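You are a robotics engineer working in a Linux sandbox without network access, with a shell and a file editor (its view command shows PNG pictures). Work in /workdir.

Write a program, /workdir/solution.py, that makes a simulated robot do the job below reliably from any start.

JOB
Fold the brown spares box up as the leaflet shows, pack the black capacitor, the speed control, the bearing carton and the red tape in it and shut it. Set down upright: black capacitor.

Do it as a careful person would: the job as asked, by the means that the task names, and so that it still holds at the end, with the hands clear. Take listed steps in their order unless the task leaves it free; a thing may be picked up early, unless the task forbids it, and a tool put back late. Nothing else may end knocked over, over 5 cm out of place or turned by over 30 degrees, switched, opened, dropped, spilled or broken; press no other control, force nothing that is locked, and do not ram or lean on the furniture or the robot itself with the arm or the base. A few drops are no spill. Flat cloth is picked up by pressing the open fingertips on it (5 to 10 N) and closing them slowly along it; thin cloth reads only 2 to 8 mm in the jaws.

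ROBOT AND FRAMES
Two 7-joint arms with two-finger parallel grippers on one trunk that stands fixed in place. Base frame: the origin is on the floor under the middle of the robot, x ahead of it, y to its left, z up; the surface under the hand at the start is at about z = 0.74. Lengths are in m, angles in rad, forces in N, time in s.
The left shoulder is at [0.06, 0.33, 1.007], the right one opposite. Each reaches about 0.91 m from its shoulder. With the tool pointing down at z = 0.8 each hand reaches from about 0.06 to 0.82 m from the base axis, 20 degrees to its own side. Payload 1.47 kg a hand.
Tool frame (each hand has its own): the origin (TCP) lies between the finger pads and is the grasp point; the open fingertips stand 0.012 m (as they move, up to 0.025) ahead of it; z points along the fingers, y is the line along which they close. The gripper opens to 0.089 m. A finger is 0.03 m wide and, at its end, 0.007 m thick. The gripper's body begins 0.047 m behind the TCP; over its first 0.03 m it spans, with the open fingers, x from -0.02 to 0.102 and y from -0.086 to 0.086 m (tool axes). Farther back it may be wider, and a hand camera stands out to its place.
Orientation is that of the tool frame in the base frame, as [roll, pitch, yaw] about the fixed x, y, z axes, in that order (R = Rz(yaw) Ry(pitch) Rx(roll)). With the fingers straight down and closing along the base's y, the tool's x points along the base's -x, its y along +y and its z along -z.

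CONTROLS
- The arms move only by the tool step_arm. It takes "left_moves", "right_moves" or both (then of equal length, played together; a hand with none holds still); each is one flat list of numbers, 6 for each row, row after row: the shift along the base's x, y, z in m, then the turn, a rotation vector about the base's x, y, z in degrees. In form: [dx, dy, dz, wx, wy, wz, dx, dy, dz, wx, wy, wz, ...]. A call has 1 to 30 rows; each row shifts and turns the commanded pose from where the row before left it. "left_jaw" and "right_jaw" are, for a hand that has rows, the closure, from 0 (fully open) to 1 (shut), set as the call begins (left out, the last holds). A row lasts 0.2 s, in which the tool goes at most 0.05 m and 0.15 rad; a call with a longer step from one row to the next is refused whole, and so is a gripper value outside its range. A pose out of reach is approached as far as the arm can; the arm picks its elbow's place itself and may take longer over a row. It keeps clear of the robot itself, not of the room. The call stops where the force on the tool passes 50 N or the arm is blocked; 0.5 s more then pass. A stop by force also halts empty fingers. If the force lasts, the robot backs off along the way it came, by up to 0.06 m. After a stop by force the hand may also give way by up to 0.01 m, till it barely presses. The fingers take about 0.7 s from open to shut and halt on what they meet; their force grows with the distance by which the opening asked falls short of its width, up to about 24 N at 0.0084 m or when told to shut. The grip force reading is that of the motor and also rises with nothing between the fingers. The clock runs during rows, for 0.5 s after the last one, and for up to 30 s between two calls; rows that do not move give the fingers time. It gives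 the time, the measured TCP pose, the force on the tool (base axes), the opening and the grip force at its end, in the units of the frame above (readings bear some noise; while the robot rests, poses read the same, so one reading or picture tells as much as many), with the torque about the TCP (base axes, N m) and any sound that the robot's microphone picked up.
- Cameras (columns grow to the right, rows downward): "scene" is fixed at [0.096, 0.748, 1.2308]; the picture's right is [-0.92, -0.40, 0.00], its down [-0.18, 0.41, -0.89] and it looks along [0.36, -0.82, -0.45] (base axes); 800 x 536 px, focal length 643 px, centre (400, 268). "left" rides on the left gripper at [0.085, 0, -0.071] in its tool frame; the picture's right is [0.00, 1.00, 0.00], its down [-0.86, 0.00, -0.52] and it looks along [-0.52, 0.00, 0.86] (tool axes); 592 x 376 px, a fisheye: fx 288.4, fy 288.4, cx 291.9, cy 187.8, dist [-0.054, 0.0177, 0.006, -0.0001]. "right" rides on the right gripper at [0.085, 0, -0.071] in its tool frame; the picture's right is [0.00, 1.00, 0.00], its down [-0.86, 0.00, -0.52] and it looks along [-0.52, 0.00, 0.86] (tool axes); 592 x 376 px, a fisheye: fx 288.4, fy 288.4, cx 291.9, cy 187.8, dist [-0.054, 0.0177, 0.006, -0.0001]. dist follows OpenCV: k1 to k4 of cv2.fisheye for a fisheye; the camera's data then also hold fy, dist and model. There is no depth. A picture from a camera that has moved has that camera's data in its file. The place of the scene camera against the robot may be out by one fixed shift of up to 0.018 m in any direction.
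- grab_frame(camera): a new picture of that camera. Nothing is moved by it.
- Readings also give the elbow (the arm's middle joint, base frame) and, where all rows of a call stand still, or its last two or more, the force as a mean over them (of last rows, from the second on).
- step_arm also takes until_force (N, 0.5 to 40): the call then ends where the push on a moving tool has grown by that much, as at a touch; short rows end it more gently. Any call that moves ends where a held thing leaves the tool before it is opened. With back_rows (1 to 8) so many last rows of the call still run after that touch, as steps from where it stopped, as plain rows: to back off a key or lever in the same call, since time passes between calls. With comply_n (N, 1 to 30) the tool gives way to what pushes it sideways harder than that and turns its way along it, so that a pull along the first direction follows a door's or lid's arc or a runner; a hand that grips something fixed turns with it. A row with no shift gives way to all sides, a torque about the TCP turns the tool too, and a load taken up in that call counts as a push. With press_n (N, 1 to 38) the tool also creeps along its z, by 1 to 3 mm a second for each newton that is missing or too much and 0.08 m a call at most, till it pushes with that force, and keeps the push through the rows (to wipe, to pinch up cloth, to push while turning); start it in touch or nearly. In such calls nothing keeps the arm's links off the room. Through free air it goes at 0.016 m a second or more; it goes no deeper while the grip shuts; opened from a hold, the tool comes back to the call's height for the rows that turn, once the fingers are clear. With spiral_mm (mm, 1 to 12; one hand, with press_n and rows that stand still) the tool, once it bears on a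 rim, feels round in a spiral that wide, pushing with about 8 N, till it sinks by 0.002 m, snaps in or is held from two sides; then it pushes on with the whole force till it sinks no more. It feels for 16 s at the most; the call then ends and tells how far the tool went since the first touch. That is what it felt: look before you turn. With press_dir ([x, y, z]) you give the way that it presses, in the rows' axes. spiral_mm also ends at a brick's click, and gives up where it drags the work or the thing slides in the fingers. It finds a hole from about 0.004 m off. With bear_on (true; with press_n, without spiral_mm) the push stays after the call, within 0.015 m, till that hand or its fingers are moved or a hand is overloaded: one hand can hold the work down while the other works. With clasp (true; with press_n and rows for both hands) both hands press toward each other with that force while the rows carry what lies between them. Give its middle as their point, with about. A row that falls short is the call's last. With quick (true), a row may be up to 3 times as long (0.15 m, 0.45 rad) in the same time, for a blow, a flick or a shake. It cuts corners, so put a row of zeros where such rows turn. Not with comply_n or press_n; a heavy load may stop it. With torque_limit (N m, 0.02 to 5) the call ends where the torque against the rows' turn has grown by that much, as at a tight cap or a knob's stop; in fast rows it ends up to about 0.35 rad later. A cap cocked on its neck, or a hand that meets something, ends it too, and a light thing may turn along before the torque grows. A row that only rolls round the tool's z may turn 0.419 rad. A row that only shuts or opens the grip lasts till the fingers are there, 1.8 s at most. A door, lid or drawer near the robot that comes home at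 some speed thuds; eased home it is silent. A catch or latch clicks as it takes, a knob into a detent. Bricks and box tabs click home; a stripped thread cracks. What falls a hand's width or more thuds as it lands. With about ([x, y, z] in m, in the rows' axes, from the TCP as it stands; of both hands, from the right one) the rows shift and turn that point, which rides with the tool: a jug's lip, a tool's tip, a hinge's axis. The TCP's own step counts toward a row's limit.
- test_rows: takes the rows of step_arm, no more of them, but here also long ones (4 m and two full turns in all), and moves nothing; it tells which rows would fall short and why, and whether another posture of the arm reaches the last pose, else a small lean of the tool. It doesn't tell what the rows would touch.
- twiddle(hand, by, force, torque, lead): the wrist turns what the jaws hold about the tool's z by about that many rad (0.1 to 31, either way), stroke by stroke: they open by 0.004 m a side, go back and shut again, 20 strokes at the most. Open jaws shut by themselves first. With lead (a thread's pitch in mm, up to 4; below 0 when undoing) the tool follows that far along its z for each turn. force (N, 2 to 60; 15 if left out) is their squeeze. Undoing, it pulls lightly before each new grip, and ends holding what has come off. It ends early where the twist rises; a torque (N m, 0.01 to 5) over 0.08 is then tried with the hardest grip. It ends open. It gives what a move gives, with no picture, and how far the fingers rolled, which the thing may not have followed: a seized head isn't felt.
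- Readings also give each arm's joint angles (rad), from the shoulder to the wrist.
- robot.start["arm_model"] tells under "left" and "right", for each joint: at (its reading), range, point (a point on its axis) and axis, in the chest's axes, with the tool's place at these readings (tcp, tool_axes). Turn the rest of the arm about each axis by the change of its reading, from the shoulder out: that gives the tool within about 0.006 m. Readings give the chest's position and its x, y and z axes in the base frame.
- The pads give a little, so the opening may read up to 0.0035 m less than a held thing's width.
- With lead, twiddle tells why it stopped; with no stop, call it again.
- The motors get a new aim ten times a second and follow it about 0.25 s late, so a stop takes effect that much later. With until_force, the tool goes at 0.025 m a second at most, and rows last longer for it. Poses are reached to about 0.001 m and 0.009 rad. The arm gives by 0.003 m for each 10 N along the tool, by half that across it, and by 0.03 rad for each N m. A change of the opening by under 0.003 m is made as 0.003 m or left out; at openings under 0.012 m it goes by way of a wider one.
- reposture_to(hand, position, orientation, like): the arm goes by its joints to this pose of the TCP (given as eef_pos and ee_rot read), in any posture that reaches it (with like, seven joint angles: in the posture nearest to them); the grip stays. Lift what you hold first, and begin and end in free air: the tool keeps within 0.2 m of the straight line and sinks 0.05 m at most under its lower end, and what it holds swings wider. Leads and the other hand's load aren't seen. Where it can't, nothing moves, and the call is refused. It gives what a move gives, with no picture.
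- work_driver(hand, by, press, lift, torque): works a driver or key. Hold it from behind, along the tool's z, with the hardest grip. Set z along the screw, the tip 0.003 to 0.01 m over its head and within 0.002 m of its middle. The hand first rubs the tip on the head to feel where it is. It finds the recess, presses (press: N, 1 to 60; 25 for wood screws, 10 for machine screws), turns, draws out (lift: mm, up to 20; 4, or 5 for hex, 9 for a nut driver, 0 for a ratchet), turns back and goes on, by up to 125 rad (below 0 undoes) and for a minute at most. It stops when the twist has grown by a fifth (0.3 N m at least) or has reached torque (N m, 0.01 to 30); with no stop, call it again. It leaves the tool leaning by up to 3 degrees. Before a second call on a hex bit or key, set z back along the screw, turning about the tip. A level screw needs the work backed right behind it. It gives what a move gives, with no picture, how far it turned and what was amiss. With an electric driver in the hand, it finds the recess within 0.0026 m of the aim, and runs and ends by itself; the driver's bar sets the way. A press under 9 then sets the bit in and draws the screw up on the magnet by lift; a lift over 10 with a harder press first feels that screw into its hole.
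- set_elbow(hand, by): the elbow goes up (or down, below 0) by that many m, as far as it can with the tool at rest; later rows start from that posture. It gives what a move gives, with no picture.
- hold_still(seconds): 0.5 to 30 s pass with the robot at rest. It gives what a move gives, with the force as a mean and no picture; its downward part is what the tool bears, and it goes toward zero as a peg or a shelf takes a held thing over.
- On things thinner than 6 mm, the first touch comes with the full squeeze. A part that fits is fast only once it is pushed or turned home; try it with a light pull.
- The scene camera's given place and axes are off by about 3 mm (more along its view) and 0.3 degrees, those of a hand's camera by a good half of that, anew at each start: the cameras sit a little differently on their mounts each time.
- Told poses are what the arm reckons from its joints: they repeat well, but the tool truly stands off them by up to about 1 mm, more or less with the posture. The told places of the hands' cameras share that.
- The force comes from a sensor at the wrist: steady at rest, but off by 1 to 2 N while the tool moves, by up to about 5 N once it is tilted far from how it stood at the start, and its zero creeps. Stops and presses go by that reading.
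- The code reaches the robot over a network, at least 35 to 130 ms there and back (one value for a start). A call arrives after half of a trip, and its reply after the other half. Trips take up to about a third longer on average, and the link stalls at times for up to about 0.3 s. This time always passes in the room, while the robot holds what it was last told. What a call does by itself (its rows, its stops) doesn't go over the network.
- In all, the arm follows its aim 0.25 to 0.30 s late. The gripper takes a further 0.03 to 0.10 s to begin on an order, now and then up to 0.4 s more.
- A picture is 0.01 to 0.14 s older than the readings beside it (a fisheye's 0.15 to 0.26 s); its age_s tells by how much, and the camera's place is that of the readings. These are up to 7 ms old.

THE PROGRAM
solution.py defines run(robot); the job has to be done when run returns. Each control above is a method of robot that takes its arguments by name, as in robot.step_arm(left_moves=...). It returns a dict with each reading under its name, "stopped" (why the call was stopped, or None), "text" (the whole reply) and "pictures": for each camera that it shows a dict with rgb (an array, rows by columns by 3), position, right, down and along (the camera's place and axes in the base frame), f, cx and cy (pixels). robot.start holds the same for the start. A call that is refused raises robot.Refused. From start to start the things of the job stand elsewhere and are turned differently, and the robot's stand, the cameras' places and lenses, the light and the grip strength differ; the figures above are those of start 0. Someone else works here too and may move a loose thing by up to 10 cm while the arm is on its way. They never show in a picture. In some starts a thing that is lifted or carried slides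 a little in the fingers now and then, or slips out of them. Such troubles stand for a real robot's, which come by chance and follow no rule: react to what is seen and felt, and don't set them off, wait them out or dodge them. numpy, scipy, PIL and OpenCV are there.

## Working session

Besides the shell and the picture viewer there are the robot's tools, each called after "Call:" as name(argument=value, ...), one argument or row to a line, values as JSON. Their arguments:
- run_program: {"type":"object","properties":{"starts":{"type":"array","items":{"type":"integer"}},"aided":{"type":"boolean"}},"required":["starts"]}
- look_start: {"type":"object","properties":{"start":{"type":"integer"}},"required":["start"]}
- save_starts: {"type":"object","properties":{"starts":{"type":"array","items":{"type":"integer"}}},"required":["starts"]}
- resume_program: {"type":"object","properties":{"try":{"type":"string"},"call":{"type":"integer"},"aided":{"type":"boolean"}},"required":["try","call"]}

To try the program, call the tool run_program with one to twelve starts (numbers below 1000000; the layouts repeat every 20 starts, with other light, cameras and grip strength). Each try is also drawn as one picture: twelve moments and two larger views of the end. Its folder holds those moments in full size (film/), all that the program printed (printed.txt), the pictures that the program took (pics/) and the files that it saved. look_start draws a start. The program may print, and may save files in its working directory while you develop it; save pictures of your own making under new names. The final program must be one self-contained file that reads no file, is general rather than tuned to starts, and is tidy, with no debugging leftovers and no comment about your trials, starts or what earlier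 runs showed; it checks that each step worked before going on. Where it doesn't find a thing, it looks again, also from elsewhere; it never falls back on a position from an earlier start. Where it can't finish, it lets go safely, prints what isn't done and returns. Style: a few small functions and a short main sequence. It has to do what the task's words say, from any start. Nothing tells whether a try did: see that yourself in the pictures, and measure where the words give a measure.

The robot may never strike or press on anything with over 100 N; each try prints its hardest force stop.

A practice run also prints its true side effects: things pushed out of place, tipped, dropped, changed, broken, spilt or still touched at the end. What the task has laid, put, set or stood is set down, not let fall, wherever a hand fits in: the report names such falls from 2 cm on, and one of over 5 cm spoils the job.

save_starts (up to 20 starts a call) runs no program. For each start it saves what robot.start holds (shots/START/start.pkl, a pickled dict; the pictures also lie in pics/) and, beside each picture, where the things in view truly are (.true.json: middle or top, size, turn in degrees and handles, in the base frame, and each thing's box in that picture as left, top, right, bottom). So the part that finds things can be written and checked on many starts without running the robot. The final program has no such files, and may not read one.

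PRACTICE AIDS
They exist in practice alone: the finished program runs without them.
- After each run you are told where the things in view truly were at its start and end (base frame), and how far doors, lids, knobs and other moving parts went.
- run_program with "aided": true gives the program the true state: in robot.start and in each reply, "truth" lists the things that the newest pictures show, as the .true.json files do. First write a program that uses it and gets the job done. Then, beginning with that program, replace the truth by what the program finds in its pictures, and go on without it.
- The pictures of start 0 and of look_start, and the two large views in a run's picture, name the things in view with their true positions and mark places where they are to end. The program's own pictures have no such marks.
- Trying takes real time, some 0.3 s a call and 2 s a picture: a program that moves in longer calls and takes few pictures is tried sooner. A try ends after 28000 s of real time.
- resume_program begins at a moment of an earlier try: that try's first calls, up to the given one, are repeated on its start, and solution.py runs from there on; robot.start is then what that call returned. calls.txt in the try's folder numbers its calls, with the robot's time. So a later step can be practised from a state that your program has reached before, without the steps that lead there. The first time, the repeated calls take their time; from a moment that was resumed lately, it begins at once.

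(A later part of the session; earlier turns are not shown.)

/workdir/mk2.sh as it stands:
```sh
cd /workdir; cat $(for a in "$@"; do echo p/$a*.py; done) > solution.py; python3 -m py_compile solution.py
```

View /workdir/v/inside_069.png

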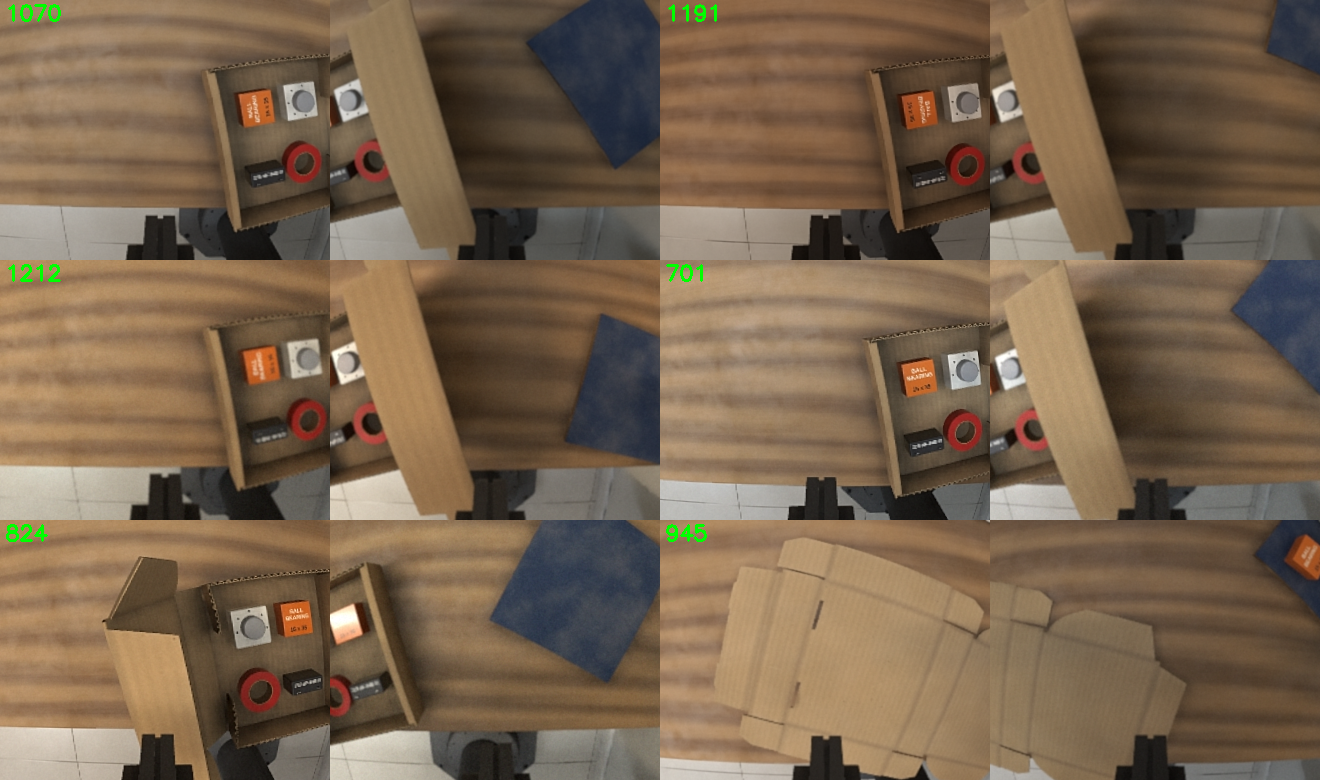

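Call:
run_program(
  starts=[945,1303,1426,1535,1648,1769,1877,1996],
  aided=true,
)

```text
start 945: the program ran to its end; ended at 1007 s after 508 calls; force stops 0; side effects: none; picture: runs/070_start945/film.png
truly, at the start (base frame, m): brown spares box middle [0.473, 0.209, 0.741], turned 164.0 degrees; black capacitor middle [0.57, -0.35, 0.768], turned -30.0 degrees; brown spares box inside top [0.473, 0.207, 0.743], turned 164.0 degrees; speed control middle [0.699, -0.313, 0.77], turned -41.0 degrees; bearing carton middle [0.631, -0.264, 0.764], turned -27.0 degrees; red tape middle [0.64, -0.396, 0.761], turned -35.0 degrees; brown spares box back wall middle [0.444, 0.107, 0.741], turned to -0.0 degrees (shut 90.0, open 0.0); brown spares box lid middle [0.416, 0.011, 0.741], turned to -0.0 degrees (shut 90.0, open 0.0); brown spares box left back ear middle [0.56, 0.075, 0.741], turned to 0.0 degrees (shut 90.0, open 0.0); brown spares box left lid wing middle [0.522, -0.023, 0.741], turned to 0.0 degrees (shut 90.0, open 0.0); brown spares box right back ear middle [0.328, 0.141, 0.741], turned to 0.0 degrees (shut 90.0, open 0.0); brown spares box right lid wing middle [0.309, 0.038, 0.741], turned to 0.0 degrees (shut 90.0, open 0.0); brown spares box left side middle [0.589, 0.176, 0.741], turned to 0.0 degrees (shut 90.0, open 0.0); brown spares box lid flap middle [0.39, -0.081, 0.741], turned to 0.0 degrees (shut 90.0, open 0.0); brown spares box right side middle [0.357, 0.242, 0.741], turned to -0.0 degrees (shut 90.0, open 0.0); brown spares box front wall middle [0.503, 0.311, 0.741], turned to -0.0 degrees (shut 90.0, open 0.0)
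truly, at the end (base frame, m): brown spares box middle [0.46, 0.153, 0.741], turned -168.0 degrees; brown spares box inside top [0.46, 0.151, 0.743], turned -168.0 degrees; brown spares box wall top middle [0.443, 0.23, 0.79], turned to 85.7 degrees (shut 90.0, open 0.0); brown spares box front wall middle [0.443, 0.233, 0.766], turned to 89.4 degrees (shut 90.0, open 0.0); brown spares box inner wall middle [0.444, 0.226, 0.766], turned to 93.4 degrees (shut 90.0, open 0.0); brown spares box lid flap middle [0.445, 0.221, 0.763], turned to 94.8 degrees (shut 90.0, open 0.0); brown spares box back wall middle [0.477, 0.074, 0.766], turned to 90.6 degrees (shut 90.0, open 0.0); brown spares box lid middle [0.461, 0.149, 0.786], turned to 92.0 degrees (shut 90.0, open 0.0); brown spares box left lid wing middle [0.551, 0.17, 0.768], turned to 87.8 degrees (shut 90.0, open 0.0); brown spares box left side middle [0.554, 0.174, 0.766], turned to 89.7 degrees (shut 90.0, open 0.0); brown spares box right lid wing middle [0.37, 0.131, 0.768], turned to 87.8 degrees (shut 90.0, open 0.0); brown spares box right side middle [0.365, 0.133, 0.766], turned to 89.6 degrees (shut 90.0, open 0.0); box leaflet middle [0.809, 0.137, 0.873], turned -99.0 degrees; spares board middle [0.636, -0.329, 0.746], turned -35.0 degrees
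truly, parts that move: brown spares box back wall turns from 90 (shut) to 0 (open) degrees: -0 at the start, -0.3 to 90.6 on the way, 90.6 at the end; brown spares box lid turns from 90 (shut) to 0 (open) degrees: -0 at the start, -1.1 to 92 on the way, 92 at the end; brown spares box left back ear turns from 90 (shut) to 0 (open) degrees: 0 at the start, -12 to 172 on the way, 94.4 at the end; brown spares box left lid wing turns from 90 (shut) to 0 (open) degrees: 0 at the start, 0 to 100.5 on the way, 87.8 at the end; brown spares box right back ear turns from 90 (shut) to 0 (open) degrees: 0 at the start, -11.8 to 172 on the way, 93.3 at the end; brown spares box right lid wing turns from 90 (shut) to 0 (open) degrees: 0 at the start, 0 to 97.2 on the way, 87.8 at the end; brown spares box left side turns from 90 (shut) to 0 (open) degrees: 0 at the start, -0.1 to 140.3 on the way, 89.7 at the end; brown spares box lid flap turns from 90 (shut) to 0 (open) degrees: 0 at the start, -0.2 to 172 on the way, 94.8 at the end
pack: stopped in row 14 (right hand): the held thing left the tool; the commanded pose is now the measured one

start 1303: the program ran to its end; ended at 1007 s after 506 calls; force stops 0; side effects: none; picture: runs/070_start1303/film.png
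truly, at the start (base frame, m): brown spares box middle [0.589, 0.152, 0.741], turned 166.0 degrees; black capacitor middle [0.624, -0.295, 0.768], turned -155.0 degrees; brown spares box inside top [0.588, 0.15, 0.743], turned 166.0 degrees; speed control middle [0.58, -0.422, 0.77], turned -166.0 degrees; bearing carton middle [0.659, -0.394, 0.764], turned -152.0 degrees; red tape middle [0.546, -0.326, 0.761], turned -160.0 degrees; brown spares box right back ear middle [0.446, 0.079, 0.741], turned to 0.0 degrees (shut 90.0, open 0.0); brown spares box right lid wing middle [0.43, -0.024, 0.741], turned to 0.0 degrees (shut 90.0, open 0.0); brown spares box back wall middle [0.563, 0.049, 0.741], turned to -0.0 degrees (shut 90.0, open 0.0); brown spares box lid middle [0.538, -0.048, 0.741], turned to 0.0 degrees (shut 90.0, open 0.0); brown spares box right side middle [0.472, 0.182, 0.741], turned to 0.0 degrees (shut 90.0, open 0.0); brown spares box lid flap middle [0.515, -0.141, 0.741], turned to 0.0 degrees (shut 90.0, open 0.0); brown spares box left lid wing middle [0.645, -0.078, 0.741], turned to 0.0 degrees (shut 90.0, open 0.0); brown spares box left back ear middle [0.68, 0.02, 0.741], turned to 0.0 degrees (shut 90.0, open 0.0); brown spares box right front ear middle [0.498, 0.286, 0.741], turned to -0.0 degrees (shut 90.0, open 0.0); brown spares box left side middle [0.706, 0.122, 0.741], turned to 0.0 degrees (shut 90.0, open 0.0)
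truly, at the end (base frame, m): brown spares box middle [0.492, 0.155, 0.741], turned -168.0 degrees; brown spares box inside top [0.492, 0.153, 0.743], turned -168.0 degrees; brown spares box wall top middle [0.476, 0.231, 0.79], turned to 85.6 degrees (shut 90.0, open 0.0); brown spares box front wall middle [0.475, 0.235, 0.766], turned to 89.4 degrees (shut 90.0, open 0.0); brown spares box inner wall middle [0.476, 0.228, 0.766], turned to 93.6 degrees (shut 90.0, open 0.0); brown spares box lid flap middle [0.478, 0.222, 0.763], turned to 94.7 degrees (shut 90.0, open 0.0); brown spares box back wall middle [0.508, 0.075, 0.766], turned to 90.6 degrees (shut 90.0, open 0.0); brown spares box lid middle [0.493, 0.15, 0.786], turned to 92.0 degrees (shut 90.0, open 0.0); brown spares box left lid wing middle [0.583, 0.171, 0.768], turned to 87.8 degrees (shut 90.0, open 0.0); brown spares box left side middle [0.586, 0.174, 0.766], turned to 89.7 degrees (shut 90.0, open 0.0); brown spares box right lid wing middle [0.401, 0.133, 0.768], turned to 87.8 degrees (shut 90.0, open 0.0); brown spares box right side middle [0.397, 0.135, 0.766], turned to 89.5 degrees (shut 90.0, open 0.0); box leaflet middle [0.877, 0.027, 0.873], turned -99.0 degrees; spares board middle [0.603, -0.361, 0.746], turned -160.0 degrees
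truly, parts that move: brown spares box right back ear turns from 90 (shut) to 0 (open) degrees: 0 at the start, -6.1 to 172 on the way, 91.9 at the end; brown spares box right lid wing turns from 90 (shut) to 0 (open) degrees: 0 at the start, 0 to 98.3 on the way, 87.8 at the end; brown spares box back wall turns from 90 (shut) to 0 (open) degrees: -0 at the start, -0.3 to 90.6 on the way, 90.6 at the end; brown spares box lid turns from 90 (shut) to 0 (open) degrees: 0 at the start, -2.4 to 92 on the way, 92 at the end; brown spares box right side turns from 90 (shut) to 0 (open) degrees: 0 at the start, 0 to 137.5 on the way, 89.5 at the end; brown spares box lid flap turns from 90 (shut) to 0 (open) degrees: 0 at the start, -0.8 to 172 on the way, 94.7 at the end; brown spares box left lid wing turns from 90 (shut) to 0 (open) degrees: 0 at the start, -0.1 to 99.1 on the way, 87.8 at the end; brown spares box left back ear turns from 90 (shut) to 0 (open) degrees: 0 at the start, -10.1 to 172 on the way, 94.8 at the end

start 1426: the program ran to its end; ended at 987 s after 495 calls; force stops 0; side effects: none; picture: runs/070_start1426/film.png
truly, at the start (base frame, m): brown spares box middle [0.601, 0.2, 0.741], turned -156.0 degrees; black capacitor middle [0.569, -0.375, 0.768], turned -13.0 degrees; brown spares box inside top [0.601, 0.199, 0.743], turned -156.0 degrees; speed control middle [0.682, -0.301, 0.77], turned -24.0 degrees; bearing carton middle [0.602, -0.275, 0.764], turned -10.0 degrees; red tape middle [0.65, -0.398, 0.761], turned -18.0 degrees; brown spares box right side middle [0.491, 0.151, 0.741], turned to 0.0 degrees (shut 90.0, open 0.0); brown spares box right front ear middle [0.447, 0.249, 0.741], turned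 to -0.0 degrees (shut 90.0, open 0.0); brown spares box right back ear middle [0.534, 0.055, 0.741], turned to 0.0 degrees (shut 90.0, open 0.0); brown spares box front wall middle [0.557, 0.297, 0.741], turned to -0.0 degrees (shut 90.0, open 0.0); brown spares box back wall middle [0.644, 0.104, 0.741], turned to -0.0 degrees (shut 90.0, open 0.0); brown spares box wall top middle [0.546, 0.322, 0.741], turned to -0.0 degrees (shut 90.0, open 0.0); brown spares box right lid wing middle [0.586, -0.036, 0.741], turned to 0.0 degrees (shut 90.0, open 0.0); brown spares box inner wall middle [0.535, 0.346, 0.741], turned to 0.0 degrees (shut 90.0, open 0.0); spares board middle [0.626, -0.336, 0.746], turned -18.0 degrees; brown spares box lid middle [0.685, 0.012, 0.741], turned to 0.0 degrees (shut 90.0, open 0.0)
truly, at the end (base frame, m): brown spares box inside top [0.542, 0.155, 0.743], turned -168.0 degrees; brown spares box wall top middle [0.525, 0.233, 0.79], turned to 86.7 degrees (shut 90.0, open 0.0); brown spares box front wall middle [0.524, 0.237, 0.766], turned to 89.4 degrees (shut 90.0, open 0.0); brown spares box inner wall middle [0.526, 0.23, 0.766], turned to 92.5 degrees (shut 90.0, open 0.0); brown spares box lid flap middle [0.527, 0.224, 0.763], turned to 94.8 degrees (shut 90.0, open 0.0); brown spares box back wall middle [0.559, 0.077, 0.766], turned to 90.6 degrees (shut 90.0, open 0.0); brown spares box lid middle [0.543, 0.152, 0.786], turned to 91.9 degrees (shut 90.0, open 0.0); brown spares box left lid wing middle [0.633, 0.174, 0.768], turned to 87.8 degrees (shut 90.0, open 0.0); brown spares box left side middle [0.636, 0.177, 0.766], turned to 89.6 degrees (shut 90.0, open 0.0); brown spares box right lid wing middle [0.452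, 0.135, 0.768], turned to 87.8 degrees (shut 90.0, open 0.0); brown spares box right side middle [0.447, 0.136, 0.766], turned to 89.6 degrees (shut 90.0, open 0.0); spares board middle [0.626, -0.336, 0.746], turned -18.0 degrees
truly, parts that move: brown spares box right side turns from 90 (shut) to 0 (open) degrees: 0 at the start, 0 to 137.2 on the way, 89.6 at the end; brown spares box right front ear turns from 90 (shut) to 0 (open) degrees: -0 at the start, -5.6 to 172 on the way, 89.6 at the end; brown spares box right back ear turns from 90 (shut) to 0 (open) degrees: 0 at the start, -5.6 to 172 on the way, 93.3 at the end; brown spares box front wall turns from 90 (shut) to 0 (open) degrees: -0 at the start, -0 to 90.5 on the way, 89.4 at the end; brown spares box back wall turns from 90 (shut) to 0 (open) degrees: -0 at the start, -0.2 to 90.6 on the way, 90.6 at the end; brown spares box wall top turns from 90 (shut) to 0 (open) degrees: -0 at the start, -0 to 98.2 on the way, 86.7 at the end; brown spares box right lid wing turns from 90 (shut) to 0 (open) degrees: 0 at the start, -0.1 to 97.5 on the way, 87.8 at the end; brown spares box inner wall turns from 90 (shut) to 0 (open) degrees: 0 at the start, 0 to 107.6 on the way, 92.5 at the end

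start 1535: the program ran to its end; ended at 993 s after 519 calls; force stops 1, the hardest at 50 N; side effects: none; picture: runs/070_start1535/film.png
truly, at the start (base frame, m): brown spares box middle [0.467, 0.227, 0.741], turned -16.0 degrees; black capacitor middle [0.458, -0.218, 0.768], turned -157.0 degrees; brown spares box inside top [0.467, 0.229, 0.743], turned -16.0 degrees; speed control middle [0.411, -0.344, 0.77], turned -168.0 degrees; bearing carton middle [0.49, -0.317, 0.764], turned -154.0 degrees; red tape middle [0.379, -0.247, 0.761], turned -162.0 degrees; spares board middle [0.435, -0.283, 0.746], turned -162.0 degrees; brown spares box inner wall middle [0.423, 0.073, 0.741], turned to -0.0 degrees (shut 90.0, open 0.0); brown spares box wall top middle [0.431, 0.099, 0.741], turned to -0.0 degrees (shut 90.0, open 0.0); brown spares box front wall middle [0.438, 0.125, 0.741], turned to -0.0 degrees (shut 90.0, open 0.0); brown spares box left front ear middle [0.321, 0.156, 0.741], turned to -0.0 degrees (shut 90.0, open 0.0); box leaflet middle [0.765, -0.068, 0.873], turned -110.0 degrees; brown spares box left side middle [0.35, 0.26, 0.741], turned to 0.0 degrees (shut 90.0, open 0.0); brown spares box right front ear middle [0.554, 0.091, 0.741], turned to -0.0 degrees (shut 90.0, open 0.0); brown spares box right side middle [0.583, 0.195, 0.741], turned to 0.0 degrees (shut 90.0, open 0.0); brown spares box back wall middle [0.495, 0.329, 0.741], turned to -0.0 degrees (shut 90.0, open 0.0)
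truly, at the end (base frame, m): brown spares box middle [0.462, 0.148, 0.741], turned 13.0 degrees; brown spares box inside top [0.461, 0.15, 0.743], turned 13.0 degrees; brown spares box wall top middle [0.48, 0.072, 0.79], turned to 84.4 degrees (shut 90.0, open 0.0); brown spares box back wall middle [0.443, 0.227, 0.766], turned to 90.5 degrees (shut 90.0, open 0.0); brown spares box lid middle [0.461, 0.153, 0.786], turned to 92.0 degrees (shut 90.0, open 0.0); brown spares box front wall middle [0.481, 0.069, 0.766], turned to 89.4 degrees (shut 90.0, open 0.0); brown spares box inner wall middle [0.479, 0.075, 0.767], turned to 94.7 degrees (shut 90.0, open 0.0); brown spares box right lid wing middle [0.551, 0.172, 0.768], turned to 87.8 degrees (shut 90.0, open 0.0); brown spares box right front ear middle [0.545, 0.087, 0.766], turned to 89.6 degrees (shut 90.0, open 0.0); brown spares box right side middle [0.556, 0.17, 0.766], turned to 89.5 degrees (shut 90.0, open 0.0); brown spares box left side middle [0.368, 0.126, 0.766], turned to 89.5 degrees (shut 90.0, open 0.0); box leaflet middle [0.765, -0.068, 0.873], turned -110.0 degrees; spares board middle [0.435, -0.283, 0.746], turned -162.0 degrees
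truly, parts that move: brown spares box inner wall turns from 90 (shut) to 0 (open) degrees: -0 at the start, -0 to 108.4 on the way, 94.7 at the end; brown spares box wall top turns from 90 (shut) to 0 (open) degrees: -0 at the start, -0 to 98.5 on the way, 84.4 at the end; brown spares box front wall turns from 90 (shut) to 0 (open) degrees: -0 at the start, -0 to 90.6 on the way, 89.4 at the end; brown spares box left front ear turns from 90 (shut) to 0 (open) degrees: -0 at the start, -10.5 to 172 on the way, 89.6 at the end; brown spares box left side turns from 90 (shut) to 0 (open) degrees: 0 at the start, 0 to 139.6 on the way, 89.5 at the end; brown spares box right front ear turns from 90 (shut) to 0 (open) degrees: -0 at the start, -11.2 to 172 on the way, 89.6 at the end; brown spares box right side turns from 90 (shut) to 0 (open) degrees: 0 at the start, -0.1 to 139.9 on the way, 89.5 at the end; brown spares box back wall turns from 90 (shut) to 0 (open) degrees: -0 at the start, -0.5 to 90.5 on the way, 90.5 at the end
fold_near_side: stopped in row 6 (left hand): the force on the tool passed its limit at 50 N (the readings are from after the stop); the commanded pose is now the measured one
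166 BAD fold_near_side [1]

start 1648: the program ran to its end; ended at 1036 s after 509 calls; force stops 0; side effects: none; picture: runs/070_start1648/film.png
truly, at the start (base frame, m): brown spares box middle [0.464, 0.246, 0.741], turned 167.0 degrees; black capacitor middle [0.499, -0.335, 0.768], turned 128.0 degrees; brown spares box inside top [0.463, 0.244, 0.743], turned 167.0 degrees; speed control middle [0.365, -0.321, 0.77], turned 117.0 degrees; bearing carton middle [0.411, -0.392, 0.764], turned 131.0 degrees; red tape middle [0.451, -0.266, 0.761], turned 123.0 degrees; brown spares box lid middle [0.417, 0.045, 0.741], turned to 0.0 degrees (shut 90.0, open 0.0); brown spares box back wall middle [0.44, 0.143, 0.741], turned to -0.0 degrees (shut 90.0, open 0.0); brown spares box left lid wing middle [0.524, 0.017, 0.741], turned to 0.0 degrees (shut 90.0, open 0.0); brown spares box left back ear middle [0.557, 0.116, 0.741], turned to 0.0 degrees (shut 90.0, open 0.0); brown spares box lid flap middle [0.395, -0.048, 0.741], turned to 0.0 degrees (shut 90.0, open 0.0); brown spares box right lid wing middle [0.309, 0.067, 0.741], turned to 0.0 degrees (shut 90.0, open 0.0); brown spares box right back ear middle [0.323, 0.171, 0.741], turned to 0.0 degrees (shut 90.0, open 0.0); spares board middle [0.43, -0.329, 0.746], turned 123.0 degrees; brown spares box left side middle [0.581, 0.219, 0.741], turned to 0.0 degrees (shut 90.0, open 0.0); brown spares box right side middle [0.346, 0.274, 0.741], turned to 0.0 degrees (shut 90.0, open 0.0)
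truly, at the end (base frame, m): brown spares box middle [0.461, 0.153, 0.741], turned -166.0 degrees; brown spares box inside top [0.461, 0.152, 0.743], turned -166.0 degrees; brown spares box wall top middle [0.441, 0.23, 0.79], turned to 86.3 degrees (shut 90.0, open 0.0); brown spares box front wall middle [0.44, 0.233, 0.766], turned to 89.4 degrees (shut 90.0, open 0.0); brown spares box inner wall middle [0.442, 0.226, 0.766], turned to 92.8 degrees (shut 90.0, open 0.0); brown spares box lid flap middle [0.444, 0.221, 0.763], turned to 94.8 degrees (shut 90.0, open 0.0); brown spares box back wall middle [0.481, 0.075, 0.766], turned to 90.6 degrees (shut 90.0, open 0.0); brown spares box lid middle [0.462, 0.149, 0.786], turned to 91.9 degrees (shut 90.0, open 0.0); brown spares box left lid wing middle [0.551, 0.174, 0.768], turned to 87.8 degrees (shut 90.0, open 0.0); brown spares box left side middle [0.554, 0.178, 0.766], turned to 89.7 degrees (shut 90.0, open 0.0); brown spares box right side middle [0.367, 0.129, 0.766], turned to 89.6 degrees (shut 90.0, open 0.0); box leaflet middle [0.804, 0.066, 0.873], turned -109.0 degrees; spares board middle [0.43, -0.329, 0.746], turned 123.0 degrees
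truly, parts that move: brown spares box lid turns from 90 (shut) to 0 (open) degrees: 0 at the start, -1.2 to 91.9 on the way, 91.9 at the end; brown spares box back wall turns from 90 (shut) to 0 (open) degrees: -0 at the start, -0.1 to 90.6 on the way, 90.6 at the end; brown spares box left lid wing turns from 90 (shut) to 0 (open) degrees: 0 at the start, -0.5 to 99 on the way, 87.8 at the end; brown spares box left back ear turns from 90 (shut) to 0 (open) degrees: 0 at the start, -13.1 to 172 on the way, 95.7 at the end; brown spares box lid flap turns from 90 (shut) to 0 (open) degrees: 0 at the start, -1.2 to 172 on the way, 94.8 at the end; brown spares box right lid wing turns from 90 (shut) to 0 (open) degrees: 0 at the start, 0 to 100.3 on the way, 87.8 at the end; brown spares box right back ear turns from 90 (shut) to 0 (open) degrees: 0 at the start, -7.9 to 172 on the way, 93.5 at the end; brown spares box left side turns from 90 (shut) to 0 (open) degrees: 0 at the start, -0.1 to 140.8 on the way, 89.7 at the end

start 1769: the program ran to its end; ended at 973 s after 492 calls; force stops 0; side effects: none; picture: runs/070_start1769/film.png
truly, at the start (base frame, m): brown spares box middle [0.487, 0.237, 0.741], turned -169.0 degrees; black capacitor middle [0.529, -0.232, 0.768], turned 149.0 degrees; brown spares box inside top [0.488, 0.236, 0.743], turned -169.0 degrees; speed control middle [0.4, -0.268, 0.77], turned 138.0 degrees; bearing carton middle [0.468, -0.317, 0.764], turned 152.0 degrees; red tape middle [0.46, -0.185, 0.761], turned 144.0 degrees; spares board middle [0.463, -0.252, 0.746], turned 144.0 degrees; brown spares box right side middle [0.369, 0.213, 0.741], turned to 0.0 degrees (shut 90.0, open 0.0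); brown spares box right back ear middle [0.39, 0.11, 0.741], turned to 0.0 degrees (shut 90.0, open 0.0); brown spares box lid flap middle [0.547, -0.059, 0.741], turned to 0.0 degrees (shut 90.0, open 0.0); brown spares box back wall middle [0.508, 0.134, 0.741], turned to -0.0 degrees (shut 90.0, open 0.0); brown spares box right front ear middle [0.348, 0.319, 0.741], turned to -0.0 degrees (shut 90.0, open 0.0); brown spares box front wall middle [0.466, 0.341, 0.741], turned to -0.0 degrees (shut 90.0, open 0.0); brown spares box right lid wing middle [0.42, 0.01, 0.741], turned to 0.0 degrees (shut 90.0, open 0.0); brown spares box lid middle [0.528, 0.035, 0.741], turned to 0.0 degrees (shut 90.0, open 0.0); brown spares box wall top middle [0.461, 0.368, 0.741], turned to -0.0 degrees (shut 90.0, open 0.0)
truly, at the end (base frame, m): brown spares box middle [0.459, 0.153, 0.741], turned -167.0 degrees; brown spares box inside top [0.46, 0.151, 0.743], turned -167.0 degrees; brown spares box wall top middle [0.442, 0.23, 0.79], turned to 86.8 degrees (shut 90.0, open 0.0); brown spares box front wall middle [0.441, 0.233, 0.766], turned to 89.4 degrees (shut 90.0, open 0.0); brown spares box inner wall middle [0.442, 0.226, 0.766], turned to 92.4 degrees (shut 90.0, open 0.0); brown spares box lid flap middle [0.444, 0.22, 0.763], turned to 94.8 degrees (shut 90.0, open 0.0); brown spares box back wall middle [0.477, 0.074, 0.766], turned to 90.5 degrees (shut 90.0, open 0.0); brown spares box lid middle [0.46, 0.149, 0.786], turned to 92.0 degrees (shut 90.0, open 0.0); brown spares box left lid wing middle [0.55, 0.172, 0.768], turned to 87.8 degrees (shut 90.0, open 0.0); brown spares box left side middle [0.553, 0.175, 0.766], turned to 89.7 degrees (shut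 90.0, open 0.0); brown spares box right lid wing middle [0.369, 0.13, 0.768], turned to 87.8 degrees (shut 90.0, open 0.0); brown spares box right side middle [0.365, 0.131, 0.766], turned to 89.6 degrees (shut 90.0, open 0.0); spares board middle [0.463, -0.252, 0.746], turned 144.0 degrees; box leaflet middle [0.838, 0.111, 0.873], turned -103.0 degrees
truly, parts that move: brown spares box right side turns from 90 (shut) to 0 (open) degrees: 0 at the start, 0 to 139.4 on the way, 89.6 at the end; brown spares box right back ear turns from 90 (shut) to 0 (open) degrees: 0 at the start, -10 to 172 on the way, 93.5 at the end; brown spares box lid flap turns from 90 (shut) to 0 (open) degrees: 0 at the start, -0.8 to 172 on the way, 94.8 at the end; brown spares box back wall turns from 90 (shut) to 0 (open) degrees: -0 at the start, -0.1 to 90.7 on the way, 90.5 at the end; brown spares box right front ear turns from 90 (shut) to 0 (open) degrees: -0 at the start, -10.1 to 172 on the way, 89.6 at the end; brown spares box front wall turns from 90 (shut) to 0 (open) degrees: -0 at the start, -0 to 90.5 on the way, 89.4 at the end; brown spares box right lid wing turns from 90 (shut) to 0 (open) degrees: 0 at the start, 0 to 96.4 on the way, 87.8 at the end; brown spares box lid turns from 90 (shut) to 0 (open) degrees: 0 at the start, -1 to 92 on the way, 92 at the end

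start 1877: the program ran to its end; ended at 1030 s after 527 calls; force stops 0; side effects: none; picture: runs/070_start1877/film.png
truly, at the start (base frame, m): brown spares box middle [0.621, 0.338, 0.741], turned 164.0 degrees; black capacitor middle [0.649, -0.209, 0.768], turned 158.0 degrees; brown spares box inside top [0.621, 0.337, 0.743], turned 164.0 degrees; speed control middle [0.526, -0.263, 0.77], turned 147.0 degrees; bearing carton middle [0.601, -0.302, 0.764], turned 161.0 degrees; red tape middle [0.573, -0.173, 0.761], turned 153.0 degrees; brown spares box right lid wing middle [0.456, 0.169, 0.741], turned to 0.0 degrees (shut 90.0, open 0.0); brown spares box right back ear middle [0.476, 0.272, 0.741], turned to 0.0 degrees (shut 90.0, open 0.0); brown spares box lid middle [0.563, 0.14, 0.741], turned to 0.0 degrees (shut 90.0, open 0.0); brown spares box back wall middle [0.591, 0.237, 0.741], turned to -0.0 degrees (shut 90.0, open 0.0); brown spares box right side middle [0.506, 0.373, 0.741], turned to 0.0 degrees (shut 90.0, open 0.0); brown spares box lid flap middle [0.536, 0.048, 0.741], turned to 0.0 degrees (shut 90.0, open 0.0); spares board middle [0.587, -0.238, 0.746], turned 153.0 degrees; brown spares box left lid wing middle [0.668, 0.106, 0.741], turned to 0.0 degrees (shut 90.0, open 0.0); brown spares box right front ear middle [0.536, 0.475, 0.741], turned to -0.0 degrees (shut 90.0, open 0.0); brown spares box left back ear middle [0.707, 0.203, 0.741], turned to 0.0 degrees (shut 90.0, open 0.0)
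truly, at the end (base frame, m): brown spares box middle [0.493, 0.155, 0.741], turned -165.0 degrees; brown spares box inside top [0.493, 0.153, 0.743], turned -165.0 degrees; brown spares box wall top middle [0.473, 0.23, 0.79], turned to 84.4 degrees (shut 90.0, open 0.0); brown spares box front wall middle [0.472, 0.234, 0.766], turned to 89.4 degrees (shut 90.0, open 0.0); brown spares box inner wall middle [0.474, 0.227, 0.767], turned to 94.7 degrees (shut 90.0, open 0.0); brown spares box lid flap middle [0.475, 0.221, 0.763], turned to 94.3 degrees (shut 90.0, open 0.0); brown spares box back wall middle [0.514, 0.076, 0.766], turned to 90.5 degrees (shut 90.0, open 0.0); brown spares box lid middle [0.494, 0.15, 0.786], turned to 92.0 degrees (shut 90.0, open 0.0); brown spares box left lid wing middle [0.583, 0.176, 0.768], turned to 87.8 degrees (shut 90.0, open 0.0); brown spares box left side middle [0.586, 0.18, 0.766], turned to 89.5 degrees (shut 90.0, open 0.0); brown spares box right lid wing middle [0.404, 0.128, 0.768], turned to 87.8 degrees (shut 90.0, open 0.0); brown spares box right side middle [0.4, 0.129, 0.766], turned to 89.5 degrees (shut 90.0, open 0.0); spares board middle [0.587, -0.238, 0.746], turned 153.0 degrees
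truly, parts that move: brown spares box right lid wing turns from 90 (shut) to 0 (open) degrees: 0 at the start, 0 to 97.8 on the way, 87.8 at the end; brown spares box right back ear turns from 90 (shut) to 0 (open) degrees: 0 at the start, -10 to 172 on the way, 90.5 at the end; brown spares box lid turns from 90 (shut) to 0 (open) degrees: 0 at the start, -1.5 to 92 on the way, 92 at the end; brown spares box back wall turns from 90 (shut) to 0 (open) degrees: -0 at the start, -0.1 to 90.5 on the way, 90.5 at the end; brown spares box right side turns from 90 (shut) to 0 (open) degrees: 0 at the start, 0 to 139.4 on the way, 89.5 at the end; brown spares box lid flap turns from 90 (shut) to 0 (open) degrees: 0 at the start, -0.4 to 172 on the way, 94.3 at the end; brown spares box left lid wing turns from 90 (shut) to 0 (open) degrees: 0 at the start, -0.1 to 97.6 on the way, 87.8 at the end; brown spares box right front ear turns from 90 (shut) to 0 (open) degrees: -0 at the start, -10.1 to 172 on the way, 89.6 at the end

start 1996: the program ran to its end; ended at 936 s after 484 calls; force stops 0; side effects: none; picture: runs/070_start1996/film.png
truly, at the start (base frame, m): brown spares box middle [0.416, 0.211, 0.741], turned 173.0 degrees; black capacitor middle [0.362, -0.212, 0.768], turned -81.0 degrees; brown spares box inside top [0.416, 0.21, 0.743], turned 173.0 degrees; speed control middle [0.473, -0.288, 0.77], turned -92.0 degrees; bearing carton middle [0.467, -0.204, 0.764], turned -78.0 degrees; red tape middle [0.371, -0.296, 0.761], turned -86.0 degrees; spares board middle [0.42, -0.25, 0.746], turned -86.0 degrees; brown spares box back wall middle [0.403, 0.107, 0.741], turned to -0.0 degrees (shut 90.0, open 0.0); brown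 spares box lid middle [0.39, 0.007, 0.741], turned to -0.0 degrees (shut 90.0, open 0.0); brown spares box right back ear middle [0.283, 0.122, 0.741], turned to 0.0 degrees (shut 90.0, open 0.0); brown spares box right lid wing middle [0.28, 0.018, 0.741], turned to 0.0 degrees (shut 90.0, open 0.0); brown spares box lid flap middle [0.378, -0.088, 0.741], turned to 0.0 degrees (shut 90.0, open 0.0); brown spares box left back ear middle [0.522, 0.092, 0.741], turned to 0.0 degrees (shut 90.0, open 0.0); brown spares box left lid wing middle [0.499, -0.01, 0.741], turned to 0.0 degrees (shut 90.0, open 0.0); brown spares box right side middle [0.296, 0.227, 0.741], turned to -0.0 degrees (shut 90.0, open 0.0); brown spares box left side middle [0.536, 0.196, 0.741], turned to 0.0 degrees (shut 90.0, open 0.0)
truly, at the end (base frame, m): brown spares box middle [0.46, 0.153, 0.741], turned -165.0 degrees; brown spares box inside top [0.46, 0.151, 0.743], turned -165.0 degrees; brown spares box wall top middle [0.44, 0.229, 0.79], turned to 85.6 degrees (shut 90.0, open 0.0); brown spares box front wall middle [0.439, 0.232, 0.766], turned to 89.4 degrees (shut 90.0, open 0.0); brown spares box inner wall middle [0.441, 0.225, 0.766], turned to 93.5 degrees (shut 90.0, open 0.0); brown spares box lid flap middle [0.442, 0.22, 0.763], turned to 94.5 degrees (shut 90.0, open 0.0); brown spares box back wall middle [0.481, 0.074, 0.766], turned to 90.6 degrees (shut 90.0, open 0.0); brown spares box lid middle [0.461, 0.149, 0.786], turned to 92.0 degrees (shut 90.0, open 0.0); brown spares box left lid wing middle [0.55, 0.175, 0.768], turned to 87.8 degrees (shut 90.0, open 0.0); brown spares box left side middle [0.553, 0.178, 0.766], turned to 89.7 degrees (shut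 90.0, open 0.0); brown spares box right lid wing middle [0.371, 0.127, 0.768], turned to 87.8 degrees (shut 90.0, open 0.0); brown spares box right side middle [0.366, 0.128, 0.766], turned to 89.6 degrees (shut 90.0, open 0.0); spares board middle [0.42, -0.25, 0.746], turned -86.0 degrees; box leaflet middle [0.789, 0.149, 0.873], turned -80.0 degrees
truly, parts that move: brown spares box back wall turns from 90 (shut) to 0 (open) degrees: -0 at the start, -0.1 to 90.6 on the way, 90.6 at the end; brown spares box lid turns from 90 (shut) to 0 (open) degrees: -0 at the start, -1 to 92 on the way, 92 at the end; brown spares box right back ear turns from 90 (shut) to 0 (open) degrees: 0 at the start, -10.5 to 172 on the way, 92.4 at the end; brown spares box right lid wing turns from 90 (shut) to 0 (open) degrees: 0 at the start, 0 to 100.7 on the way, 87.8 at the end; brown spares box lid flap turns from 90 (shut) to 0 (open) degrees: 0 at the start, -0.4 to 172 on the way, 94.5 at the end; brown spares box left back ear turns from 90 (shut) to 0 (open) degrees: 0 at the start, -11.5 to 172 on the way, 95 at the end; brown spares box left lid wing turns from 90 (shut) to 0 (open) degrees: 0 at the start, 0 to 98.3 on the way, 87.8 at the end; brown spares box right side turns from 90 (shut) to 0 (open) degrees: -0 at the start, -0 to 139.6 on the way, 89.6 at the end
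```

```bash
cd /workdir && cat mk.sh && cat tr.sh && wc -l p/*.py
```

```text
sh mk2.sh a_ b_model b_sight b_track c_ d_ e_ "$@"
# tr.sh RUN regex [from,to]
grep -E "$2" /workdir/runs/$1*/trace.txt | sed 's/ e-*[0-9]* J\[[^]]*\]//g; s/  */ /g; s/\[ /[/g; s/ \]/]/g; s/; the commanded pose.*//; s/the force on the tool changed by as much as was asked/touch/' | cut -c1-${W:-190} | sed -n "${3:-1,\$}p"
  277 p/a_motion.py
  140 p/b_model.py
  245 p/b_sight.py
  153 p/b_track.py
  338 p/c_fold.py
   76 p/d_pack.py
   23 p/dev_drop.py
    9 p/dev_r.py
   18 p/dev_t1.py
    4 p/dev_t2.py
   92 p/dev_truth.py
   83 p/e_main.py
 1458 total
```

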